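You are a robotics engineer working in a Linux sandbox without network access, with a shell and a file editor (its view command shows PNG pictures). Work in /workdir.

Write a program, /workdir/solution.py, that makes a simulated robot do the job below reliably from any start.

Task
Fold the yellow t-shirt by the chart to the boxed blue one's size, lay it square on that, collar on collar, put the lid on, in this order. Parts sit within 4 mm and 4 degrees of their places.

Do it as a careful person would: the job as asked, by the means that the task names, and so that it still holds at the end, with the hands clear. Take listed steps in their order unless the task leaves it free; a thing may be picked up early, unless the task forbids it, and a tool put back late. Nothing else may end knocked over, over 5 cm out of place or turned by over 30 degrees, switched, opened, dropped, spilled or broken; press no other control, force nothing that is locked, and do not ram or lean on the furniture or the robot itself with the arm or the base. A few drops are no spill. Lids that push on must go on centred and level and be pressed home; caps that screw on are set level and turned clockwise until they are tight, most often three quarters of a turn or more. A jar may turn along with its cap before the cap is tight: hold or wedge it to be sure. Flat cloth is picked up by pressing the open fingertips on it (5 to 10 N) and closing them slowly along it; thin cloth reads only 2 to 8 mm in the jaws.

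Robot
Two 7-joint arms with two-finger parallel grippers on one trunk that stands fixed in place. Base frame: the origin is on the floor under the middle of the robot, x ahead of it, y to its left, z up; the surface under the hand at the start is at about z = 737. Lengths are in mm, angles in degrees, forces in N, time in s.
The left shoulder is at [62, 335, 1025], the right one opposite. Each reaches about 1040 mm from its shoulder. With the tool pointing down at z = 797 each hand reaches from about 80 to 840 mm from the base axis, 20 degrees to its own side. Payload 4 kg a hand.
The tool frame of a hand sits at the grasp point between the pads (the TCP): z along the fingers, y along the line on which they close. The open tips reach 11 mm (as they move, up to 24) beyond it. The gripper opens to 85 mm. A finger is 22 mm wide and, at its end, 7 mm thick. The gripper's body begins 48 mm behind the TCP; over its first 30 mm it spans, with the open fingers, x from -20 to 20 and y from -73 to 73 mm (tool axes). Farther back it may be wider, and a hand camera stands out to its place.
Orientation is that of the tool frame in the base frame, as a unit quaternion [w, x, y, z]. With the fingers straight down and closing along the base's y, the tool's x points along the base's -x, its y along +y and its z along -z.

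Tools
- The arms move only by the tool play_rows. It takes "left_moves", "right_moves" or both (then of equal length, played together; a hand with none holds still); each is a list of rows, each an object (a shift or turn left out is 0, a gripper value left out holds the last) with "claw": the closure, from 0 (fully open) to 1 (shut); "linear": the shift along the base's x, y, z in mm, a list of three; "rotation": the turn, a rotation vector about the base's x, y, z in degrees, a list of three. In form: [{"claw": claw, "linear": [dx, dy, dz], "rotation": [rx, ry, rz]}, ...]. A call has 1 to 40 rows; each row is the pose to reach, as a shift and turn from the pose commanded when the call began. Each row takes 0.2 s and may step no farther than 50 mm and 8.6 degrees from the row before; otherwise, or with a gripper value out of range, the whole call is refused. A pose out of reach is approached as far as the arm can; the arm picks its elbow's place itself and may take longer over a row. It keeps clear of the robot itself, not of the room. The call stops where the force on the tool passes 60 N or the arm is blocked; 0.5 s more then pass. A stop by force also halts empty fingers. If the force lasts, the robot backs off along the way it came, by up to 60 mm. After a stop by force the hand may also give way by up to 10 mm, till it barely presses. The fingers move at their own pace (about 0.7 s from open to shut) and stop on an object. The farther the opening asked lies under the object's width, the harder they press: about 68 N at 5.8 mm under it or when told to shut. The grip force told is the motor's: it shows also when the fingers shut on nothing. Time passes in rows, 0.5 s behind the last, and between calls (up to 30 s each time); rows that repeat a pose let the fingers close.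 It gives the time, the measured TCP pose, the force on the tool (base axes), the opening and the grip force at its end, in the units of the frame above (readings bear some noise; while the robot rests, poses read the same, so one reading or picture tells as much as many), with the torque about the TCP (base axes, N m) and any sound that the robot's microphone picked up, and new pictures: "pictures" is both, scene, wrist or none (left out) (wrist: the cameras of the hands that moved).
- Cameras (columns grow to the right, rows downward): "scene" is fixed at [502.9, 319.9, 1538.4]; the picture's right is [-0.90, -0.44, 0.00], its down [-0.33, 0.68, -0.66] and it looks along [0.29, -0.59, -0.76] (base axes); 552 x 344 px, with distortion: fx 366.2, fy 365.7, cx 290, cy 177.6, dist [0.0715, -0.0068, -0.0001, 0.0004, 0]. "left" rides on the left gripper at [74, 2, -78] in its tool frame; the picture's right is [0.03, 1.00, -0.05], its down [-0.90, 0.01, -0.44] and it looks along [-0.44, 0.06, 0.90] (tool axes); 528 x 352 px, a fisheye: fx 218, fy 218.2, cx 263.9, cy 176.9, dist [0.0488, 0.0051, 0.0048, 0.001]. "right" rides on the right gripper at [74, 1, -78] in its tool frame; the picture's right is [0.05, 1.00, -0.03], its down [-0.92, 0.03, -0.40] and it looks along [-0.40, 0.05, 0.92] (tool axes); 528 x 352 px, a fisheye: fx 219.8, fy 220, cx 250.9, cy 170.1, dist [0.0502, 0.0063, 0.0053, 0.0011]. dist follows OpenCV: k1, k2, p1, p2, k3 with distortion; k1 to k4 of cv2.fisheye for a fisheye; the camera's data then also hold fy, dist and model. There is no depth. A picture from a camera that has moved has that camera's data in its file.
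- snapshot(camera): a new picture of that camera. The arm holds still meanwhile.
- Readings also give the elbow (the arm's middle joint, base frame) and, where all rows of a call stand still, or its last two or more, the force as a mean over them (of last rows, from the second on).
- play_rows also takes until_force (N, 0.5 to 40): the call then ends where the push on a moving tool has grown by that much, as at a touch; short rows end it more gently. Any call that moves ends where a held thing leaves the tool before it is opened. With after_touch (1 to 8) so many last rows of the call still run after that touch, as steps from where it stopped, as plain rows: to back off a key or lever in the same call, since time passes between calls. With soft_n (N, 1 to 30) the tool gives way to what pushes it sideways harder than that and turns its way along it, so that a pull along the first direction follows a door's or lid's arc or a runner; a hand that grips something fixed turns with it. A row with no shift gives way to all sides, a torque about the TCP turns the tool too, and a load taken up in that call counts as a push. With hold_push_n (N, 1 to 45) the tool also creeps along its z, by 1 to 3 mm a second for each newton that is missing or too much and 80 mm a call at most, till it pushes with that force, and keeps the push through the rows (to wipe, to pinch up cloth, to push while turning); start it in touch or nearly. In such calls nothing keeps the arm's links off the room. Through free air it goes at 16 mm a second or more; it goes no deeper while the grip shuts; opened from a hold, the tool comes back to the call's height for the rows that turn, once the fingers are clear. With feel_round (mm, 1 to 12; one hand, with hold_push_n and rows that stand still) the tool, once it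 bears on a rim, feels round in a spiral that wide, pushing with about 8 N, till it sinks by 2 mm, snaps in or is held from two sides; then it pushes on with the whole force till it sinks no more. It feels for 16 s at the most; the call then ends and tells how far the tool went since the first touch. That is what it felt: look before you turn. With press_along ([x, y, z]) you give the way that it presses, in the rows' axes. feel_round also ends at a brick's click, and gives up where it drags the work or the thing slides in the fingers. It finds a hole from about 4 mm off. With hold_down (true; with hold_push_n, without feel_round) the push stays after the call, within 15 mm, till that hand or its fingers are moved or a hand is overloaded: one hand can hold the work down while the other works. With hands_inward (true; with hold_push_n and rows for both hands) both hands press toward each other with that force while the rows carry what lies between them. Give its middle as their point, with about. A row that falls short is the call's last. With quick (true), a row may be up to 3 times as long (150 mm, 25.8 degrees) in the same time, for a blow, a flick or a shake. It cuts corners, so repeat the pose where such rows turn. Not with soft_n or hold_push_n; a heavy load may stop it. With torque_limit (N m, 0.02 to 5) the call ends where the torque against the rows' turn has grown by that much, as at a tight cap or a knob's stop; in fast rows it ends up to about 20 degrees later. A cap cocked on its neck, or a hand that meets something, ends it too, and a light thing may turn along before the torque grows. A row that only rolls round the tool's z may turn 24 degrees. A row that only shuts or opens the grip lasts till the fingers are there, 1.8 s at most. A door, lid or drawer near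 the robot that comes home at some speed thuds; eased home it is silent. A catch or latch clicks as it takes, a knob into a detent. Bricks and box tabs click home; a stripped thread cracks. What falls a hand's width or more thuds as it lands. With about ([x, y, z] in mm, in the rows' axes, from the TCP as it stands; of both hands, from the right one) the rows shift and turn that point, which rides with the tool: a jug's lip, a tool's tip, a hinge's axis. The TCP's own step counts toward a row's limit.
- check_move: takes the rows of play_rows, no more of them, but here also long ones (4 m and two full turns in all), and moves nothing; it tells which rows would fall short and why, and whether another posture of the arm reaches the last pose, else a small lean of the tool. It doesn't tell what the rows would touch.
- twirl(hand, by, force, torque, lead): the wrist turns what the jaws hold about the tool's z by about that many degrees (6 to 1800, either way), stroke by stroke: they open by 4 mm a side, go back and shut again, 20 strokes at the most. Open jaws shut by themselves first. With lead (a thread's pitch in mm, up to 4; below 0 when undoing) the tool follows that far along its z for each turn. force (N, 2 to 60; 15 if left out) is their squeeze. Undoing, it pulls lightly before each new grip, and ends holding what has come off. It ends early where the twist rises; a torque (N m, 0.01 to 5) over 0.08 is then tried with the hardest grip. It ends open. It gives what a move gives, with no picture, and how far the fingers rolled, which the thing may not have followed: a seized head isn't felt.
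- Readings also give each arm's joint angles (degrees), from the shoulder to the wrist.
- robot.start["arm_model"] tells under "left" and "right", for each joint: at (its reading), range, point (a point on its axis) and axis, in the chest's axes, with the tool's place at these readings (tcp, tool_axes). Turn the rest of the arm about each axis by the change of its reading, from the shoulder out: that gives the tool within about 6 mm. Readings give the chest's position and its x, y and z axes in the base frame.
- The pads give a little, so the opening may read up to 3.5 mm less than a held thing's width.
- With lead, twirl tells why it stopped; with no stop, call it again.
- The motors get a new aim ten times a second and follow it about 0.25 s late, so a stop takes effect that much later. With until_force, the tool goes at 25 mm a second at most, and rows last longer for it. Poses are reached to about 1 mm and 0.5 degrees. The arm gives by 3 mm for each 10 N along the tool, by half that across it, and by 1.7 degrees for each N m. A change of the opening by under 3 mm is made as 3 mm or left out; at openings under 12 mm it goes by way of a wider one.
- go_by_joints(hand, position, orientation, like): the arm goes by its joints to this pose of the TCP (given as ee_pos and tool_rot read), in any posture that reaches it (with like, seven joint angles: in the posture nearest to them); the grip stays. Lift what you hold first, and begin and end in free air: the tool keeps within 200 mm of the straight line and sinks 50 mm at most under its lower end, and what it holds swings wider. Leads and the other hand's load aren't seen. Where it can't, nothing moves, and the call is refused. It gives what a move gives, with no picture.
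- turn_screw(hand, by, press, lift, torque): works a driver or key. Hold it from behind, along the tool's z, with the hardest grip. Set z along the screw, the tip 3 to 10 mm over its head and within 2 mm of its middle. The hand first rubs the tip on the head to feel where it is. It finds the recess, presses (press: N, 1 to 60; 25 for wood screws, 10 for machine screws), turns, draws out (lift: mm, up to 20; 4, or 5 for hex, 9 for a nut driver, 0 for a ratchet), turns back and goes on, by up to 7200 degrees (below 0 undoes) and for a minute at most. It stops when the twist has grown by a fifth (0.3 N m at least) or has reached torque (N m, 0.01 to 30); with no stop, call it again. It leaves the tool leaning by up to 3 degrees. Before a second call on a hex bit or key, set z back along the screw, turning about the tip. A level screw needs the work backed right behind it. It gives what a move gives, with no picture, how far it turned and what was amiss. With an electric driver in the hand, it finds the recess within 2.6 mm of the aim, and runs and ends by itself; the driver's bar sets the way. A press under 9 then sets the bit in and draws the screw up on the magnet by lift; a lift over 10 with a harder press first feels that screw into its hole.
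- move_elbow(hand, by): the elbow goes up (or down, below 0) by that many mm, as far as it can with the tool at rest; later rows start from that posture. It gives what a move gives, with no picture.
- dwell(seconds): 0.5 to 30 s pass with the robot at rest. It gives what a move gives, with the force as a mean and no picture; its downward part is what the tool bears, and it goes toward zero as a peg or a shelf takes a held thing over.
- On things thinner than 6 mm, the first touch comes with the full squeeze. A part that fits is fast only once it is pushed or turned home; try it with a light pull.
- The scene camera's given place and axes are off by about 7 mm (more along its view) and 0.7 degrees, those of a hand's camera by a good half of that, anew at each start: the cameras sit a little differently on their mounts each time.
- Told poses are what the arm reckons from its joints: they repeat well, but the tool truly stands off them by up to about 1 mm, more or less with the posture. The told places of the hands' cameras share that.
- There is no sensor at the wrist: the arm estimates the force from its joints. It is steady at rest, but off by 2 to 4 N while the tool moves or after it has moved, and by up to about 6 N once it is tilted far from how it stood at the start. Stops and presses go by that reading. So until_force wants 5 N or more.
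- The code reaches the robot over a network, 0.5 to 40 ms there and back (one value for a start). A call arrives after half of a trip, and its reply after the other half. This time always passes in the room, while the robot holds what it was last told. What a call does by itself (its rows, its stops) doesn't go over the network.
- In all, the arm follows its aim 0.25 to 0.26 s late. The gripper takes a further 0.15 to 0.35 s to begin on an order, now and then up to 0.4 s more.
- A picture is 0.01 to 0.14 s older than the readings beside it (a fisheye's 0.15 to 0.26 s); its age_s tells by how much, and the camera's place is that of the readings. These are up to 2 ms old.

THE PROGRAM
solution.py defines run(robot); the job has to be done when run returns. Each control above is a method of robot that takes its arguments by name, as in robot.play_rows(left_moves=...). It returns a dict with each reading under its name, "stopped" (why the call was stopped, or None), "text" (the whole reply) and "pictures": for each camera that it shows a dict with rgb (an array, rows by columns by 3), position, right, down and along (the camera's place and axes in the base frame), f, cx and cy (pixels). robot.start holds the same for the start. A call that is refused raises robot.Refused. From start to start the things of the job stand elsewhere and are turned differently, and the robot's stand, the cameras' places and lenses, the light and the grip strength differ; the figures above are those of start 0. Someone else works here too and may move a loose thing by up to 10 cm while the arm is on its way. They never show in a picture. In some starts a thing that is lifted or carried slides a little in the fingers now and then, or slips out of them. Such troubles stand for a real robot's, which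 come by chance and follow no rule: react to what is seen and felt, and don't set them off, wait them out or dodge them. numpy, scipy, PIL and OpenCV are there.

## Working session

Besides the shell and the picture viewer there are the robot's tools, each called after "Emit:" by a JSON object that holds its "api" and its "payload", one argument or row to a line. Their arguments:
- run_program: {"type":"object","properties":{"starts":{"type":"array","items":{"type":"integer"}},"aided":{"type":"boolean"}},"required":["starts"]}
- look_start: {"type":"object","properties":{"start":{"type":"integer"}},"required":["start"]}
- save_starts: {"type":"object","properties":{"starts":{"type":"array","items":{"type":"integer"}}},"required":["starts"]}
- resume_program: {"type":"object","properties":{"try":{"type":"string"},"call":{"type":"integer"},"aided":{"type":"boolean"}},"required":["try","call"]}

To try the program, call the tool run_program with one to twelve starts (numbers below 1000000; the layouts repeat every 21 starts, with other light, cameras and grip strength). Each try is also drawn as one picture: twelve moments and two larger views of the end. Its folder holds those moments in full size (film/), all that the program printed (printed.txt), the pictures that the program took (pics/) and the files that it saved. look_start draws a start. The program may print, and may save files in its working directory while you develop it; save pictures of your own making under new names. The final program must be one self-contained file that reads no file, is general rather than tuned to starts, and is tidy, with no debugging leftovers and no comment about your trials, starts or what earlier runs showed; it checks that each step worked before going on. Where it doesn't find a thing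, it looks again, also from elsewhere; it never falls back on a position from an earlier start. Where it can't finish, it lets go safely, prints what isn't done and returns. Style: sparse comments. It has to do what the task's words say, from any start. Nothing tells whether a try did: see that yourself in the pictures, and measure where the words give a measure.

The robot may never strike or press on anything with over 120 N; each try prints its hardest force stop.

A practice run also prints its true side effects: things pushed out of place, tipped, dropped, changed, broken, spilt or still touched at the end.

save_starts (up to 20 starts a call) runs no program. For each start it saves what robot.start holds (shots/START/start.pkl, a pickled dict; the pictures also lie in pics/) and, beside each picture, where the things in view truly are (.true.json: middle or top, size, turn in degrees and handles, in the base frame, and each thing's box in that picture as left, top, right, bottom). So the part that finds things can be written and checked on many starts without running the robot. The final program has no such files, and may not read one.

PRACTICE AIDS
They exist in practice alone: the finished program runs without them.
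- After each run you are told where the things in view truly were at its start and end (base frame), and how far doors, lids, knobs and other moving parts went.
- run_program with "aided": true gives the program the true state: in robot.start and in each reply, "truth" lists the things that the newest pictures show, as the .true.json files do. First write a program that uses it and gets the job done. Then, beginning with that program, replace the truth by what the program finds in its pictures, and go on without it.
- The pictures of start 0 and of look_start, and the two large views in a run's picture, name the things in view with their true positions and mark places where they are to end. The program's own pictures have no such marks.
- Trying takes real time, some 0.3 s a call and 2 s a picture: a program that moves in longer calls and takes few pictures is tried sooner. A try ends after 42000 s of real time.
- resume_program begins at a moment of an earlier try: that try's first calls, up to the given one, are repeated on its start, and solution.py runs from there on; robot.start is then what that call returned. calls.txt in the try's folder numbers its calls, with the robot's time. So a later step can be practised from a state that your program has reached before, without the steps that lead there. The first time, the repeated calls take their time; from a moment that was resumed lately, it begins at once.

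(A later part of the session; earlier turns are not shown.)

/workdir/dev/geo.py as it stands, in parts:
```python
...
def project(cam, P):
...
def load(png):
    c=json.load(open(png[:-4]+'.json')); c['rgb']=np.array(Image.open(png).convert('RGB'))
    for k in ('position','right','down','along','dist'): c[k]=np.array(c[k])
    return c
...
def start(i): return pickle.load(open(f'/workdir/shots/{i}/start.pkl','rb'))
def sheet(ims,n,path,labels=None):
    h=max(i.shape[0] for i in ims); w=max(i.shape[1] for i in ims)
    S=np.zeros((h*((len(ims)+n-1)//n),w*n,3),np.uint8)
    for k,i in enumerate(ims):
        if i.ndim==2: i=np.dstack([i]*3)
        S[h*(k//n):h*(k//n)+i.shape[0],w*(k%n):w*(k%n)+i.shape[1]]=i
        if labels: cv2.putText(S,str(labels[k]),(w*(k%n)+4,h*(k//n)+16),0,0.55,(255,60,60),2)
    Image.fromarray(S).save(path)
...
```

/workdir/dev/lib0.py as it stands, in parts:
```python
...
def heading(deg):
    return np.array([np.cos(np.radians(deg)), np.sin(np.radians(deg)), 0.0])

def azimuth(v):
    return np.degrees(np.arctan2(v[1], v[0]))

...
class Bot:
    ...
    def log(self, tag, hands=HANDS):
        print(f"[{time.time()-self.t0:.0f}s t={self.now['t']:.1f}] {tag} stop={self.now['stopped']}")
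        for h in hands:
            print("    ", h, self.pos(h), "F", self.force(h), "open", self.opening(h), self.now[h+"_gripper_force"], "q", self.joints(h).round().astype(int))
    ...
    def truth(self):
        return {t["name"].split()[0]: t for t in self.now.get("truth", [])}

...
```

```bash
cd /workdir/dev; python3 -c "
from geo import *
ims=[];lab=[]
for s in (1,7,10):
    fs=sorted(glob.glob(f'../runs/013_start{s}/pics/*.png'))[3:]
    for k in (0,2,4,9): ims.append(load(fs[k])['rgb']);lab.append(os.path.basename(fs[k]))
o=[4*(i%3)+i//3 for i in range(12)]
sheet([ims[i] for i in o],3,'../tmp/a.png',[lab[i] for i in o])
"
```

```text
(no output)
```

View /workdir/tmp/a.png

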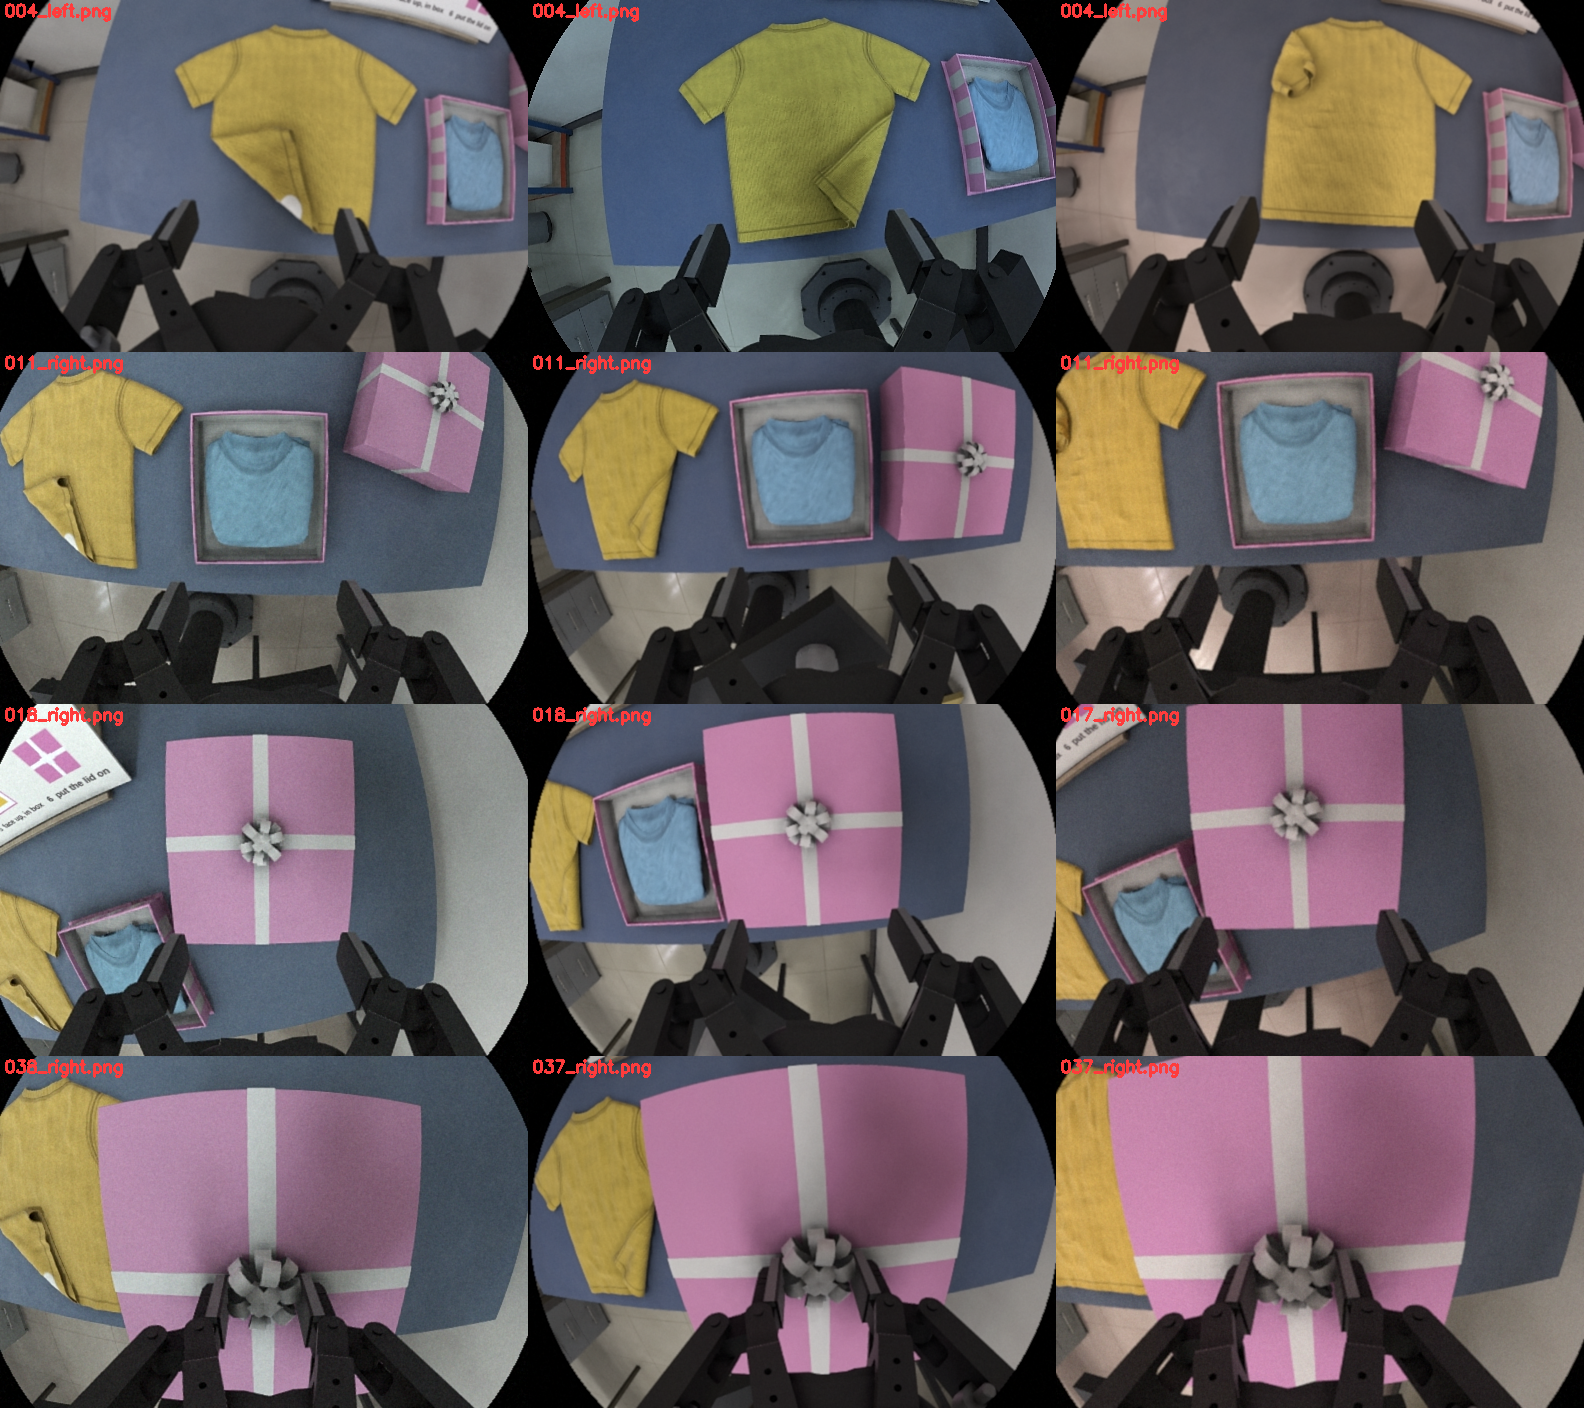

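```bash
cd /workdir/dev; cat > col.py <<'EOF'
from geo import *
from lib0 import heading, azimuth
S={k:[] for k in('yellow','pink','blue','table','floor')}
for i in range(40):
    T=truth(i);d=start(i);y=T['yellow'];L=T['white'];tz=L['foot_top_z'][0]
    yaw=azimuth(np.array(y['neck'])-y['centre'])
    pts={'yellow':y['centre'],'pink':np.array(L['centre'])+50*heading(L['yaw'])+50*heading(L['yaw']+90)+[0,0,23],'table':np.array(y['centre'])+200*heading(yaw+90)-100*heading(yaw),'floor':np.array(y['centre'])-290*heading(yaw)}
    if 'folded' in T: pts['blue']=T['folded']['centre']
    for c in('left','right','scene'):
        cam=d['pictures'][c]
        for k,p in pts.items():
            u,v=project(cam,p).round().astype(int)
            if 5<u<520 and 5<v<(205 if c!='scene' else 335):
                S[k].append(np.median(cam['rgb'][v-2:v+3,u-2:u+3].reshape(-1,3),0))
for k,v in S.items():
    v=np.array(v);R,G,B=(v+10).T
    print(k,len(v))
    for n,x in dict(G=G-10,rg=np.log(R/G),bg=np.log(B/G),yel=np.log(np.minimum(R,G)/B),br=np.log(B/R),pink=np.log(np.minimum(R,B)/G)).items(): print('   ',n,np.percentile(x,[0,5,15,50,85,95,100]).round(2))
EOF
python3 col.py
```

```text
yellow 46
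    G [ 98.   111.25 118.   134.5  151.25 160.75 198.  ]
    rg [-0.05  0.05  0.09  0.15  0.21  0.23  0.26]
    bg [-0.84 -0.8  -0.77 -0.67 -0.57 -0.53 -0.51]
    yel [0.5  0.53 0.57 0.67 0.77 0.8  0.84]
    br [-1.02 -0.98 -0.94 -0.83 -0.72 -0.68 -0.5 ]
    pink [-0.84 -0.8  -0.77 -0.67 -0.57 -0.53 -0.51]
pink 50
    G [ 84.    88.45  93.4  108.   133.65 144.75 158.  ]
    rg [0.02 0.19 0.3  0.37 0.42 0.45 0.47]
    bg [-0.01  0.07  0.15  0.2   0.28  0.32  0.34]
    yel [-0.34 -0.32 -0.28 -0.2  -0.15 -0.07  0.01]
    br [-0.35 -0.25 -0.23 -0.15 -0.06 -0.03  0.18]
    pink [-0.01  0.07  0.15  0.2   0.27  0.32  0.34]
blue 51
    G [ 28.  113.  121.5 148.  168.  184.  210. ]
    rg [-0.41 -0.3  -0.27 -0.21 -0.14  0.    0.06]
    bg [-0.01  0.05  0.08  0.14  0.21  0.25  0.29]
    yel [-0.66 -0.54 -0.46 -0.36 -0.24 -0.08  0.01]
    br [-0.06  0.06  0.24  0.36  0.46  0.54  0.66]
    pink [-0.41 -0.3  -0.27 -0.21 -0.14 -0.02  0.05]
table 30
    G [ 78.    84.35  94.75 108.   122.65 163.35 175.  ]
    rg [-0.29 -0.21 -0.17 -0.09 -0.04 -0.02  0.02]
    bg [-0.06 -0.03  0.01  0.1   0.19  0.22  0.26]
    yel [-0.41 -0.34 -0.28 -0.2  -0.12 -0.03  0.06]
    br [-0.08  0.03  0.12  0.2   0.28  0.34  0.41]
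    pink [-0.29 -0.21 -0.17 -0.09 -0.05 -0.03 -0.01]
floor 82
    G [  0.   32.1  87.  131.  161.7 174.8 197. ]
    rg [-0.11 -0.02  0.    0.06  0.1   0.13  0.18]
    bg [-0.21 -0.17 -0.14 -0.08 -0.02  0.01  0.11]
    yel [-0.11 -0.01  0.02  0.07  0.14  0.17  0.2 ]
    br [-0.28 -0.26 -0.22 -0.14 -0.05 -0.03  0.08]
    pink [-0.21 -0.17 -0.14 -0.08 -0.02  0.01  0.06]
```

```bash
cd /workdir; ls; ls dev runs; cat dev/lib0.py
```

```text
dev
pics
runs
shots
solution.py
start0
tmp
dev:
col.py
e1.py
e2.py
e3.py
e4.py
e5.py
e6.py
e7.py
e8.py
e9.py
geo.py
lib0.py
pics.py
top.py

runs:
002_start1
004_start12
005_start12
006_start12
007_start12
008_start12
009_start12
010_start12
011_start12
012_start12
013_start1
013_start10
013_start7
import time
import numpy as np
import cv2
from scipy.spatial.transform import Rotation as Rot

UP = np.array([0.0, 0.0, 1.0])
HANDS = ("left", "right")
SHOULDER = {"left": np.array([60.0, 330.0, 1025.0]), "right": np.array([60.0, -330.0, 1025.0])}

def unit(v):
    v = np.asarray(v, float)
    return v / np.linalg.norm(v)

def heading(deg):
    return np.array([np.cos(np.radians(deg)), np.sin(np.radians(deg)), 0.0])

def azimuth(v):
    return np.degrees(np.arctan2(v[1], v[0]))

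def wrap(a, period=360.0):
    return (a + period / 2) % period - period / 2

def at(p, z):
    return np.array([p[0], p[1], z], float)

def tool(yaw, pitch=0.0, roll=0.0):
    """Fingers down, camera toward yaw; pitch swings the tips toward yaw, roll toward yaw + 90."""
    return Rot.from_euler("ZXY", [yaw, roll, -pitch], degrees=True) * Rot.from_euler("x", 180, degrees=True)

class Bot:
    def __init__(self, robot):
        self.robot = robot
        self.now = robot.start
        self.t0 = time.time()
        self.aim = {}
        self.sync()
    def sync(self, hands=HANDS):
        for h in hands: self.aim[h] = (self.pos(h), self.rot(h))
    def pos(self, h): return np.array(self.now[h + "_ee_pos"], float)
    def rot(self, h): return Rot.from_quat(np.roll(self.now[h + "_tool_rot"], -1))
    def force(self, h): return np.array(self.now[h + "_ft_force"], float)
    def joints(self, h): return np.array(self.now[h + "_joint angles"], float)
    def opening(self, h): return self.now[h + "_opening"]
    def yaw(self, h):
        y = self.rot(h).apply([0, 1, 0])
        return azimuth(y) + 90
    def take(self, r):
        self.now = {**self.now, **r}
        return r
    def log(self, tag, hands=HANDS):
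        print(f"[{time.time()-self.t0:.0f}s t={self.now['t']:.1f}] {tag} stop={self.now['stopped']}")
        for h in hands:
            print("    ", h, self.pos(h), "F", self.force(h), "open", self.opening(h), self.now[h+"_gripper_force"], "q", self.joints(h).round().astype(int))
    def move(self, step=45.0, turn=8.0, tag="", **kw):
        """Each hand: list of (pos, rot[, claw]) waypoints."""
        paths = {h: kw.pop(h) for h in HANDS if h in kw}
        last = {h: self.aim[h] for h in paths}
        rows = {h: [] for h in paths}
        for k in range(max(map(len, paths.values()))):
            goal = {h: p[min(k, len(p) - 1)] for h, p in paths.items()}
            goal = {h: (last[h][0] if g[0] is None else np.asarray(g[0], float), last[h][1] if g[1] is None else g[1], *g[2:]) for h, g in goal.items()}
            spin = {h: (goal[h][1] * last[h][1].inv()).as_rotvec() for h in paths}
            n = int(np.ceil(max(max(np.linalg.norm(goal[h][0] - last[h][0]) / step, np.degrees(np.linalg.norm(spin[h])) / turn, 0.5) for h in paths)))
            for h in paths:
                for s in np.arange(1, n + 1) / n:
                    rows[h].append((last[h][0] + s * (goal[h][0] - last[h][0]), Rot.from_rotvec(s * spin[h]) * last[h][1], *goal[h][2:]))
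                last[h] = goal[h]
        base = {h: self.aim[h] for h in paths}
        total = len(next(iter(rows.values())))
        pictures = kw.pop("pictures", None)
        for i in range(0, total, 40):
            args = dict(kw)
            if pictures and i + 40 >= total: args["pictures"] = pictures
            for h in paths:
                args[h + "_moves"] = [dict(linear=(r[0] - base[h][0]).tolist(), rotation=(r[1] * base[h][1].inv()).as_rotvec(degrees=True).tolist(), **({"claw": float(r[2])} if len(r) > 2 else {})) for r in rows[h][i:i + 40]]
                base[h] = rows[h][i:i + 40][-1]
            r = self.take(self.robot.play_rows(**args))
            if r["stopped"]: break
        for h in paths:
            self.aim[h] = last[h][:2]
            if r['stopped'] or np.linalg.norm(self.pos(h) - last[h][0]) > 12:
                self.sync([h]); print('NOTE', r['text'].split('chest axes')[0].split('t: ')[0], r['text'].split('chest axes')[1][50:], [l for l in r['text'].splitlines() if 'row' in l])
        self.log(tag + " miss " + str({h: round(float(np.linalg.norm(self.pos(h) - last[h][0])), 1) for h in paths}), paths)
        return r
    def face_out(self, goals, **kw):
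        """Swing the cameras outward by the way that unwinds the wrists."""
        paths = {}
        for h, (p, yaw, pitch) in goals.items():
            p0, y0 = self.pos(h), self.yaw(h)
            y0 = y0 + 360 * round((azimuth(p0 - SHOULDER[h]) + (-1 if h == "left" else 1) * self.joints(h)[6] - y0) / 360)
            paths[h] = [(p0 + s * (np.array(p) - p0), tool(y0 + s * (yaw - y0), s * pitch)) for s in (1 / 3, 2 / 3, 1)]
        return self.move(**paths, **kw)
    def truth(self):
        return {t["name"].split()[0]: t for t in self.now.get("truth", [])}

def claw(o): return float(np.clip(1 - o / 85.0, 0, 1))
def tip_reach(o): return np.sqrt(57.0 ** 2 - (o / 2 - 6) ** 2) - 32.7
def tip_pose(p, z, R, o=0.0):
    """TCP pose that puts the fingertips' middle over p and their lowest edge at z."""
    x, y, d = R.as_matrix().T
    return at(p, z + 11 * abs(x[2]) + (o / 2 + 7) * abs(y[2])) - d * tip_reach(o), R
def need_pitch(h, p, z, yaw, roll=0, least=0, reach=700):
    for pitch in range(least, 70, 2):
        R = tool(yaw, pitch, roll)
        if np.linalg.norm(at(p, z) - R.apply([0, 0, 334]) - SHOULDER[h]) < reach: break
    return pitch
def look(b, h, p, z, yaw=0, pitch=12, **kw):
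    b.move(**{h: [(at(p, z), tool(yaw, pitch), 0), (None, None), (None, None)]}, pictures="both", tag="look", **kw)
    print(b.truth().get("yellow"))

def arm_balls(h, tip, R):
    """Centres and radii of balls that cover the arm, for a stack of tool rotations; also the wrist's distance."""
    M = R.as_matrix()
    x, z = M[:, :, 0], M[:, :, 2]
    wrist = tip - 334 * z
    line = wrist - SHOULDER[h]
    span = np.linalg.norm(line, axis=1, keepdims=True)
    line = line / span
    along = np.minimum((span ** 2 + 421 ** 2 - 314 ** 2) / (2 * span), 421)
    up = UP - line * line[:, 2:]
    elbow = SHOULDER[h] + along * line + np.sqrt(421 ** 2 - along ** 2) * up / np.linalg.norm(up, axis=1, keepdims=True)
    balls = [(tip - d * z + e * x, r) for d, e, r in ((20, 0, 20), (100, 0, 48), (160, -12, 52), (220, 0, 46), (280, 0, 48), (102, 78, 28), (225, 60, 42))]
    balls += [(wrist + s * (elbow - wrist), 52) for s in np.linspace(0, 1, 6)]
    return np.stack([c for c, _ in balls], 1), np.array([r for _, r in balls]), span[:, 0]

def best_tilts(wishes, rise=50):
    """wishes: hand -> (tip, yaw, pitch, roll, free roll). Returns hand -> (pitch, roll), and the cost."""
    options = {}
    for h, (tip, yaw, pitch, roll, free) in wishes.items():
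        tilts = np.array([(p, r) for p in range(-32, 57, 4) for r in (range(-40, 41, 8) if free else [roll])], float)
        R = Rot.from_euler("ZXY", np.c_[np.full(len(tilts), yaw), tilts[:, 1], -tilts[:, 0]], degrees=True) * Rot.from_euler("x", 180, degrees=True)
        centres, radii, span = arm_balls(h, tip, R)
        span = np.maximum(span, arm_balls(h, tip + rise * UP, R)[2])
        cost = (((tilts - (pitch, roll)) / 40) ** 2).sum(1) + (np.maximum(span - 712, 0) / 6) ** 2
        keep = np.argsort(cost)[:120]
        options[h] = tilts[keep], centres[keep], radii, cost[keep]
    if len(options) == 1:
        return {h: o[0][0] for h, o in options.items()}, min(cost)
    (ta, ca, ra, a), (tb, cb, rb, b) = options["left"], options["right"]
    gap = (np.linalg.norm(ca[:, None, :, None] - cb[None, :, None], axis=-1) - ra[:, None] - rb).min((2, 3))
    cost = a[:, None] + b + (np.maximum(35 - gap, 0) / 10) ** 2
    i, j = np.unravel_index(cost.argmin(), cost.shape)
    print("tilts", ta[i], tb[j], "gap", gap[i, j].round(), "cost", cost[i, j].round(1))
    return {"left": ta[i], "right": tb[j]}, cost[i, j]

def pinch(b, grips, tz, o=36, follow=1.0):
    """grips: hand -> (inner finger's place, outward direction, R)"""
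    b.move(**{h: [(*tip_pose(p + w * o / 2, tz + 60, R, o), claw(o)), tip_pose(p + w * o / 2, tz + 15, R, o), tip_pose(p + w * o / 2, tz + 5, R, o), tip_pose(p + w * o / 2, tz - 1, R, o)] for h, (p, w, R) in grips.items()}, tag="press")
    b.move(**{h: [(*tip_pose(p + w * o / 2 * (1 - follow * k / 4), tz - 1, R, o * (1 - k / 4)), claw(o * (1 - k / 4))) for k in range(1, 5)] + [(None, None)] * 1 for h, (p, w, R) in grips.items()}, tag="pinch", pictures="wrist")

from scipy.optimize import least_squares
def fingers(p, R, o=0): return np.asarray(p, float) - R.apply([0, 0, tip_reach(o)]), R

def forward(model, q):
    R, t, points = np.eye(3), np.zeros(3), []
    for a, a0, p, w in zip(q, model["at"], model["point"], model["axis"]):
        points.append(R @ p + t)
        S = cv2.Rodrigues(np.radians(a - a0) * np.array(w))[0]
        R, t = R @ S, t + R @ (p - S @ p)
    return R @ model["tcp"] + t, R @ np.array(model["tool_axes"]).T, points

def posture(start, h, p, R, swivel=10):
    model, chest = start["arm_model"][h], np.array(start["chest position"])
    s = 1 if h == "left" else -1
    line = unit(p - R.apply([0, 0, 310]) - SHOULDER[h])
    side = unit(np.cross(UP, line))
    normal = Rot.from_rotvec(-s * np.radians(swivel) * line).apply(side)
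    def error(q):
        tcp, axes, points = forward(model, q)
        return np.r_[tcp + chest - p, 100 * (axes - R.as_matrix()).ravel(), 0.3 * (points[3] - points[1]) @ normal]
    fits = [least_squares(error, [-s * azimuth(line), 45, 0, 80, 0, 60, q7], bounds=([-175, -126, -175, 2, -175, 0, -270], [175, 126, 175, 145, 175, 117, 270]), max_nfev=60) for q7 in (-90, 90)]
    best = min(fits, key=lambda f: f.cost)
    return wrap(best.x), best.cost
```

```bash
cd /workdir; cat dev/geo.py dev/pics.py dev/top.py; for i in 4 5 6 7 8 9; do echo "#### e$i"; cat dev/e$i.py; done
```

```text
import numpy as np, cv2, json, pickle, glob, os
from PIL import Image
def project(cam, P):
    d = np.asarray(P, float) - np.asarray(cam['position'])
    x, y, z = d @ np.asarray(cam['right']), d @ np.asarray(cam['down']), d @ np.asarray(cam['along'])
    k = cam['dist']
    if cam['model'] == 'fisheye':
        r = np.hypot(x, y) + 1e-9
        t = np.arctan2(r, z); t2 = t*t
        s = t*(1+t2*(k[0]+t2*(k[1]+t2*(k[2]+t2*k[3]))))/r
        u, v = x*s, y*s
    else:
        z = np.maximum(z, 1e-3); x, y = x/z, y/z
        r2 = np.minimum(x*x+y*y, 4)
        s = 1+r2*(k[0]+r2*(k[1]+r2*k[4]))
        u = x*s+2*k[2]*x*y+k[3]*(r2+2*x*x); v = y*s+k[2]*(r2+2*y*y)+2*k[3]*x*y
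    return np.stack([cam['f']*u+cam['cx'], cam['fy']*v+cam['cy']], -1)
def ortho(cam, c, z, half=(300,300), res=1.0, ang=0):
    """up = direction ang (deg) ; left = +90"""
    a=np.radians(ang); f=np.array([np.cos(a),np.sin(a)]); l=np.array([-f[1],f[0]])
    r=np.arange(half[0],-half[0],-res); q=np.arange(half[1],-half[1],-res)
    R,Q=np.meshgrid(r,q,indexing='ij')
    P=np.dstack([c[0]+R*f[0]+Q*l[0],c[1]+R*f[1]+Q*l[1],np.full(R.shape,z)])
    uv=project(cam,P).astype(np.float32)
    return cv2.remap(cam['rgb'],uv[...,0],uv[...,1],cv2.INTER_CUBIC)
def load(png):
    c=json.load(open(png[:-4]+'.json')); c['rgb']=np.array(Image.open(png).convert('RGB'))
    for k in ('position','right','down','along','dist'): c[k]=np.array(c[k])
    return c
def truth(i):
    T={}
    for c in ['scene','left','right']:
        for t in json.load(open(f'/workdir/shots/{i}/pics/000_{c}.true.json'))['things']: T[t['name'].split()[0]]=t
    return T
def start(i): return pickle.load(open(f'/workdir/shots/{i}/start.pkl','rb'))
def sheet(ims,n,path,labels=None):
    h=max(i.shape[0] for i in ims); w=max(i.shape[1] for i in ims)
    S=np.zeros((h*((len(ims)+n-1)//n),w*n,3),np.uint8)
    for k,i in enumerate(ims):
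        if i.ndim==2: i=np.dstack([i]*3)
        S[h*(k//n):h*(k//n)+i.shape[0],w*(k%n):w*(k%n)+i.shape[1]]=i
        if labels: cv2.putText(S,str(labels[k]),(w*(k%n)+4,h*(k//n)+16),0,0.55,(255,60,60),2)
    Image.fromarray(S).save(path)
def grid(im,res,step=50):
    im=im.copy(); h,w=im.shape[:2]
    for k in range(-20,21):
        for j in range(-20,21):
            cv2.drawMarker(im,(int(w/2+k*step/res),int(h/2+j*step/res)),(255,0,0) if k or j else (0,0,0),cv2.MARKER_CROSS,7,1)
    return im
import sys,glob
sys.path.insert(0,'/workdir/dev')
from geo import *
run=sorted(glob.glob(f'/workdir/runs/{sys.argv[1]}*'))[-1]
fs=sorted(glob.glob(run+'/pics/*.png'))
if len(sys.argv)>2: 
    import re
    fs=[f for f in fs if re.search(sys.argv[2],os.path.basename(f))]
sheet([np.array(Image.open(f).convert('RGB')) for f in fs],3,'/workdir/tmp/a.png',[os.path.basename(f) for f in fs])
import sys
sys.path.insert(0,'/workdir/dev')
from geo import *
# run x y z yaw half names...
run=sorted(glob.glob(f'/workdir/runs/{sys.argv[1]}*'))[-1]
x,y,z,yaw,half=map(float,sys.argv[2:7])
ims=[]
for n in sys.argv[7:]:
    raw=n.endswith('!'); n=n.rstrip('!')
    f=sorted(glob.glob(f'{run}/pics/*{n}.png'))[-1]
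    c=load(f)
    ims.append(c['rgb'] if raw else grid(ortho(c,[x,y],z,(half,half),half/264,yaw),half/264))
sheet(ims,min(3,len(ims)),'/workdir/tmp/a.png',sys.argv[7:])
#### e4

def side_fold(b, O, yaw, s, tz, far, near, half=80):
    U, V = heading(yaw), heading(yaw + 90) * s
    P = lambda u, v: O + u * U + v * V
    spec = {far: (268, 192), near: (28, 114)}
    def point(h, a):
        u, v = spec[h]; d = v - half
        return at(P(u, half + d * np.cos(np.radians(a))), tz + 0.75 * d * np.sin(np.radians(a)) + (10 if h == near else 18) * a / 180)
    t0, _ = best_tilts({h: (point(h, 0), yaw, 0, 0, False) for h in spec})
    t2, _ = best_tilts({h: (point(h, 180) - 30 * V, yaw, t0[h][0], s * 32, True) for h in spec})
    t1, _ = best_tilts({h: (point(h, 90), yaw, *(t0[h] + t2[h]) / 2, True) for h in spec}, 0)
    def arc(h, a):
        p = point(h, a)
        return tip_pose(p, p[2], tool(yaw, *[np.interp(a, (0, 90, 180), (t0[h][k], t1[h][k], t2[h][k])) for k in (0, 1)]))
    b.move(**{h: [tip_pose(point(h, 0) - 30 * U, tz + 110, tool(yaw, *t0[h]))] for h in spec}, tag="above")
    pinch(b, {h: (point(h, 0), V, tool(yaw, *t0[h])) for h in spec}, tz)
    b.move(**{h: [arc(h, a) for a in range(18, 181, 18)] for h in spec}, tag="over", pictures="both")
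    b.move(**{h: [(b.aim[h][0] - V * 3 + UP * 1, None, claw(30)), (b.aim[h][0] - V * 6 + UP * 2, None), (b.aim[h][0] - V * 12 + UP * 3, None), (b.aim[h][0] - V * 25 + UP * 4, None), (b.aim[h][0] - V * 40 + UP * 10, None), (b.aim[h][0] - V * 30 - U * 15 + UP * 50, None)] for h in spec}, tag="release", pictures="wrist")

def run(robot):
    b = Bot(robot)
    tz = 749
    O = np.array([548., 123, 0]); yaw = -1.3
    side_fold(b, O, yaw, -1, tz, "right", "left")
    b.move(left=[([560, 200, tz + 200], tool(0, 0))], right=[([660, -160, tz + 200], tool(0, 0))])
    look(b, "left", [660, 105], tz + 230)
#### e5

def hem_fold(b, O, yaw, tz, drag, mid=181):
    U, V = heading(yaw), heading(yaw + 90)
    side = {"left": 1, "right": -1}
    yaws = {h: yaw + 90 * s for h, s in side.items()}
    u0 = 26; d = mid - u0
    start = {h: at(O + u0 * U + 48 * s * V, tz) for h, s in side.items()}
    def point(h, a):
        return start[h] + U * (d - drag - d * np.cos(np.radians(a))) + UP * (0.72 * d * np.sin(np.radians(a)) + 20)
    t0, _ = best_tilts({h: (start[h], yaws[h], -20, 0, False) for h in side})
    t2, _ = best_tilts({h: (point(h, 180) + 30 * U, yaws[h], t0[h][0], s * 32, True) for h, s in side.items()})
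    def arc(h, a):
        p = point(h, a)
        return tip_pose(p, p[2], tool(yaws[h], *[np.interp(a, (0, 90, 180), (t0[h][k], t0[h][k], t2[h][k])) for k in (0, 1)]))
    b.move(**{h: [tip_pose(start[h] + 100 * s * V, tz + 150, tool(yaws[h], *t0[h]))] for h, s in side.items()}, tag="above")
    pinch(b, {h: (start[h], -U, tool(yaws[h], *t0[h])) for h in side}, tz)
    b.move(**{h: [(b.aim[h][0] + 15 * UP - 15 * U, None), arc(h, 0)] for h in side}, step=30, tag="drag", pictures="both")
    print(b.truth().get("yellow"))
    b.move(**{h: [arc(h, a) for a in range(15, 91, 15)] for h in side}, tag="up", pictures="both")
    print(b.truth().get("yellow"))
    b.move(**{h: [arc(h, a) for a in range(105, 181, 15)] for h in side}, tag="over", pictures="both")
    b.move(**{h: [(b.aim[h][0] + U * 3 + UP * 1, None, claw(30)), (b.aim[h][0] + U * 6 + UP * 2, None), (b.aim[h][0] + U * 12 + UP * 3, None), (b.aim[h][0] + U * 25 + UP * 4, None), (b.aim[h][0] + U * 40 + UP * 10, None), (b.aim[h][0] + U * 20 + UP * 50, None)] for h in side}, tag="release", pictures="wrist")
    b.move(**{h: [(b.aim[h][0] + 120 * s * V + 100 * UP - 100 * U, tool(yaws[h], *t0[h]))] for h, s in side.items()}, tag="away")

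def run(robot):
    b = Bot(robot)
    tz = 749
    hem_fold(b, np.array([543., 116, 0]), -1.3, tz, 195)
    b.move(left=[([560, 200, tz + 200], tool(0, 0))], right=[([560, -160, tz + 200], tool(0, 0))])
    look(b, "left", [560, 105], tz + 130)
#### e6

def fingers(p, R, o=0): return np.asarray(p, float) - R.apply([0, 0, tip_reach(o)]), R

def run(robot):
    b = Bot(robot)
    tz = 749; yaw = -1.3
    U, V = heading(yaw), heading(yaw + 90)
    R = tool(yaw)
    b.move(left=[(*tip_pose([660, 115], tz + 35, R, 70), claw(70))], right=[([480, -160, tz + 150], tool(-90, 0, 20))])
    b.move(left=[tip_pose([660, 115], tz + 2, R, 70)], until_force=6, tag="press", pictures="wrist")
    b.move(left=[(b.aim["left"][0] - 66 * U, None)], step=15, tag="slide", pictures="both")
    print(b.truth().get("yellow"))
    b.move(left=[(b.aim["left"][0] + 60 * UP, None), ([540, 330, tz + 120], tool(-90, 20), 0), ([540, 300, tz + 40], tool(-90, 70))], tag="side view", pictures="wrist")
    print(b.truth().get("yellow"))
    E = np.array([521., 116, tz])
    R = tool(yaw - 90, 0, 78)
    b.move(right=[(*fingers(E - 60 * U + 80 * UP - 100 * V, tool(yaw - 90, 0, 55)), 0), fingers(E - 55 * U + 8 * UP, R), fingers(E - 6 * U + 0 * UP, R)], tag="approach", pictures="both")
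    b.take(b.robot.snapshot(camera="left"))
#### e7

def jump(b, h, p, R):
    q, c = posture(b.robot.start, h, p, R)
    r = b.take(b.robot.go_by_joints(hand=h, position=list(map(float, p)), orientation=np.roll(R.as_quat(), 1).tolist(), like=q.tolist()))
    b.sync([h]); b.log(f"jump {q.round()} {c:.1f}", [h])

def run(robot):
    b = Bot(robot)
    tz = 749; yaw = -1.3
    U, V = heading(yaw), heading(yaw + 90)
    E = np.array([521., 116, tz])
    R = tool(yaw + 90, 0, -76)
    b.move(right=[([480, -100, tz + 180], tool(-90, 0, 30))])
    jump(b, "right", *fingers(E - 50 * U + 130 * UP - 100 * V, tool(yaw + 90, 0, -30)))
    b.move(right=[(*fingers(E - 55 * U + 70 * UP, tool(yaw + 90, 0, -55)), 0), fingers(E - 50 * U + 8 * UP, R), fingers(E - 8 * U + 0 * UP, R)], tag="approach", pictures="wrist")
    b.take(b.robot.snapshot(camera="left"))
    b.move(right=[(*fingers(E - 8 * U + k * 3 * UP, R), k / 4) for k in range(1, 5)] + [(None, None)], tag="clamp", pictures="wrist")
    b.take(b.robot.snapshot(camera="left"))
    b.move(right=[fingers(E + 15 * U + 70 * UP, tool(yaw + 90, 0, -55))], step=30, tag="lift")
    b.take(b.robot.snapshot(camera="left"))
    b.move(right=[fingers(E + 40 * U + 130 * UP - 20 * V, tool(yaw + 90, 0, -25)), fingers(E + 40 * U + 200 * UP - 100 * V, tool(yaw + 90, 0, 0))], step=30, tag="hang", pictures="both")
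    b.take(b.robot.snapshot(camera="left"))
    print(b.truth().get("yellow"))
    b.move(right=[fingers([660, -100, tz + 215], tool(0, 0, 0)), fingers([740, -243, tz + 215], tool(4 - 90, 0, 8))], left=[([700, 200, tz + 100], tool(-90, 70)), ([720, 20, tz + 100], tool(-90, 70))], tag="flip", pictures="both")
    print(b.truth().get("yellow"))
#### e8

def run(robot):
    b = Bot(robot)
    tz = 749; byaw = 4
    W = heading(byaw); C = np.array([752., -243, tz + 26])
    R = tool(byaw - 90, 0, 25)
    P = lambda s, h: fingers(C + s * W + h * UP, R)
    b.move(right=[P(125, 175), P(122, 140), P(80, 130)], left=[([750, -40, tz + 50], tool(-90, 75))], step=30, pictures="wrist")
    b.move(right=[P(30, 105), P(5, 80)], left=[(None, None)], step=25, pictures="wrist")
    print(b.truth().get("yellow"))
    b.move(right=[P(-25, 48), P(-45, 26)], left=[(None, None)], step=25, pictures="wrist")
    print(b.truth().get("yellow"))
    b.move(right=[(*P(-50, 26), claw(25)), (*P(-58, 28), claw(45)), P(-68, 32), P(-80, 45), P(-100, 80)], left=[(None, None)], step=20, pictures="wrist")
    print(b.truth().get("yellow"))
    b.move(left=[([600, 250, tz + 200], tool(-90, 20))], right=[(b.aim["right"][0] + 80 * UP, None)])
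    look(b, "right", [710, -243], tz + 190)
#### e9

def over(p, z, yaw, pitch=12):
    R = tool(yaw, pitch)
    return at(p, z) - R.apply([74, 0, -78]), R

def shot(b, h):
    b.take(b.robot.dwell(seconds=0.5)); b.take(b.robot.snapshot(camera=h)); return b.truth()

def run(robot):
    import json
    b = Bot(robot)
    T = b.truth(); y = T["yellow"]; L = T["white"]
    tz = L["foot_top_z"][0]
    yaw = azimuth(np.array(y["neck"]) - y["centre"])
    c = np.array(y["centre"]) - 330 * heading(yaw + 90)
    b.face_out({"left": (over(y["centre"] - 120 * heading(azimuth(y["centre"] - SHOULDER["left"])), tz + 330, yaw, 30)[0], yaw, 30), "right": (over(c, tz + 330, yaw)[0], yaw, 12)}, tag="view")
    T.update(shot(b, "left")); T.update(shot(b, "right"))
    b.move(left=[([500, 300, tz + 250], tool(0))])
    B = T["baby"]; byaw = B["yaw"] + 90; lyaw = L["yaw"] + 90
    b.move(right=[over(B["centre"], tz + 340, byaw)]); T.update(shot(b, "right"))
    b.move(right=[over(B["centre"], tz + 260, byaw)]); T.update(shot(b, "right"))
    b.move(right=[over(L["centre"], tz + 300, lyaw)]); T.update(shot(b, "right"))
    json.dump(T, open("truth0.json", "w"))
    L = T["white"]; lyaw = L["yaw"] + 90; top = L["foot_top_z"][1]
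    R = tool(lyaw, 10)
    b.move(right=[tip_pose(L["centre"], top + 30, R, 45)]); T.update(shot(b, "right"))
    L = T["white"]; lyaw = L["yaw"] + 90; R = tool(lyaw, 10)
    b.move(right=[(*tip_pose(L["centre"], top + 30, R, 45), claw(70)), tip_pose(L["centre"], top - 15, R, 45)])
    b.move(right=[tip_pose(L["centre"], top - 45, R, 45)], until_force=5, tag=f"touch top {top} tz {tz}")
    g = b.pos("right") + 8 * UP
    b.move(right=[(g, R)]); shot(b, "right")
    b.move(right=[(g, R, 1)], tag="grip"); print(shot(b, "right").get("white"))
    b.move(right=[(g + 80 * UP, R)]); T.update(shot(b, "right")); print(T["white"])
    B = T["baby"]; byaw = B["yaw"] + 90
    S = Rot.from_euler("z", byaw - lyaw, degrees=True)
    p = at(B["centre"], 0) + S.apply(g - at(L["centre"], 0))
    b.move(right=[(p + 80 * UP, S * R)]); print(shot(b, "right").get("white"))
    b.move(right=[(p + 45 * UP, None)])
    b.move(right=[(p - 5 * UP, None)], until_force=8, tag=f"down {p}"); print(shot(b, "right").get("white"))
    b.move(right=[(None, None, claw(70)), (b.pos("right") + 50 * UP, None), over(B["centre"], tz + 300, byaw)]); print(shot(b, "right"))
```

View /workdir/start0/pics/000_scene.png

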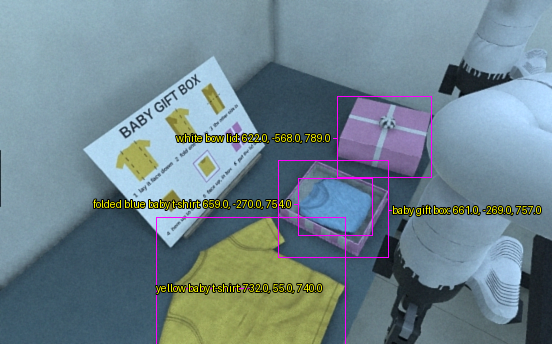

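```bash
cd /workdir; cat dev/col.py; ls runs/013_start1/pics; cat runs/013_start1/truth0.json; python3 - <<'E'
import sys; sys.path.insert(0,'dev')
from geo import *
ims=[];lab=[]
for i in (0,3,6,14):
    s=start(i)
    for c in ('scene','left','right'):
        ims.append(s['pictures'][c]['rgb']);lab.append(f'{i}{c}')
sheet(ims,3,'tmp/a.png',lab)
E
```

```text
from geo import *
from lib0 import heading, azimuth
S={k:[] for k in('yellow','pink','blue','table','floor')}
for i in range(40):
    T=truth(i);d=start(i);y=T['yellow'];L=T['white'];tz=L['foot_top_z'][0]
    yaw=azimuth(np.array(y['neck'])-y['centre'])
    pts={'yellow':y['centre'],'pink':np.array(L['centre'])+50*heading(L['yaw'])+50*heading(L['yaw']+90)+[0,0,23],'table':np.array(y['centre'])+200*heading(yaw+90)-100*heading(yaw),'floor':np.array(y['centre'])-290*heading(yaw)}
    if 'folded' in T: pts['blue']=T['folded']['centre']
    for c in('left','right','scene'):
        cam=d['pictures'][c]
        for k,p in pts.items():
            u,v=project(cam,p).round().astype(int)
            if 5<u<520 and 5<v<(205 if c!='scene' else 335):
                S[k].append(np.median(cam['rgb'][v-2:v+3,u-2:u+3].reshape(-1,3),0))
for k,v in S.items():
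    v=np.array(v);R,G,B=(v+10).T
    print(k,len(v))
    for n,x in dict(G=G-10,rg=np.log(R/G),bg=np.log(B/G),yel=np.log(np.minimum(R,G)/B),br=np.log(B/R),pink=np.log(np.minimum(R,B)/G)).items(): print('   ',n,np.percentile(x,[0,5,15,50,85,95,100]).round(2))
000_left.json
000_left.png
000_right.json
000_right.png
000_scene.json
000_scene.png
004_left.json
004_left.png
006_right.json
006_right.png
011_right.json
011_right.png
014_right.json
014_right.png
018_right.json
018_right.png
021_right.json
021_right.png
027_right.json
027_right.png
031_right.json
031_right.png
034_right.json
034_right.png
038_right.json
038_right.png
043_right.json
043_right.png
046_right.json
046_right.png
{"yellow": {"name": "yellow baby t-shirt", "centre": [722.0, -58.0, 745.0], "corners": [[844.0, 140.0, 745.0], [508.0, -138.0, 744.0], [742.0, -280.0, 745.0], [897.0, -48.0, 743.0]], "top_z": 768.0, "own_corners": [[508.0, -138.0, 744.0], [691.0, -34.0, 767.0], [851.0, 131.0, 745.0], [752.0, -275.0, 744.0]], "lies_open": 0.94, "neck": [873.0, -89.0, 743.0]}, "white": {"name": "white bow lid", "centre": [684.0, -649.0, 792.0], "size": [198.0, 222.0, 101.0], "yaw": -117.0, "tilt": 0, "foot_top_z": [742.0, 842.0]}, "folded": {"name": "folded blue baby t-shirt", "centre": [593.0, -373.0, 758.0], "corners": [[692.0, -332.0, 764.0], [517.0, -301.0, 762.0], [496.0, -408.0, 762.0], [670.0, -442.0, 763.0]], "top_z": 768.0}, "baby": {"name": "baby gift box", "centre": [595.0, -372.0, 761.0], "size": [200.0, 224.0, 40.0], "yaw": -101.0, "tilt": 0, "foot_top_z": [742.0, 781.0]}}
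```

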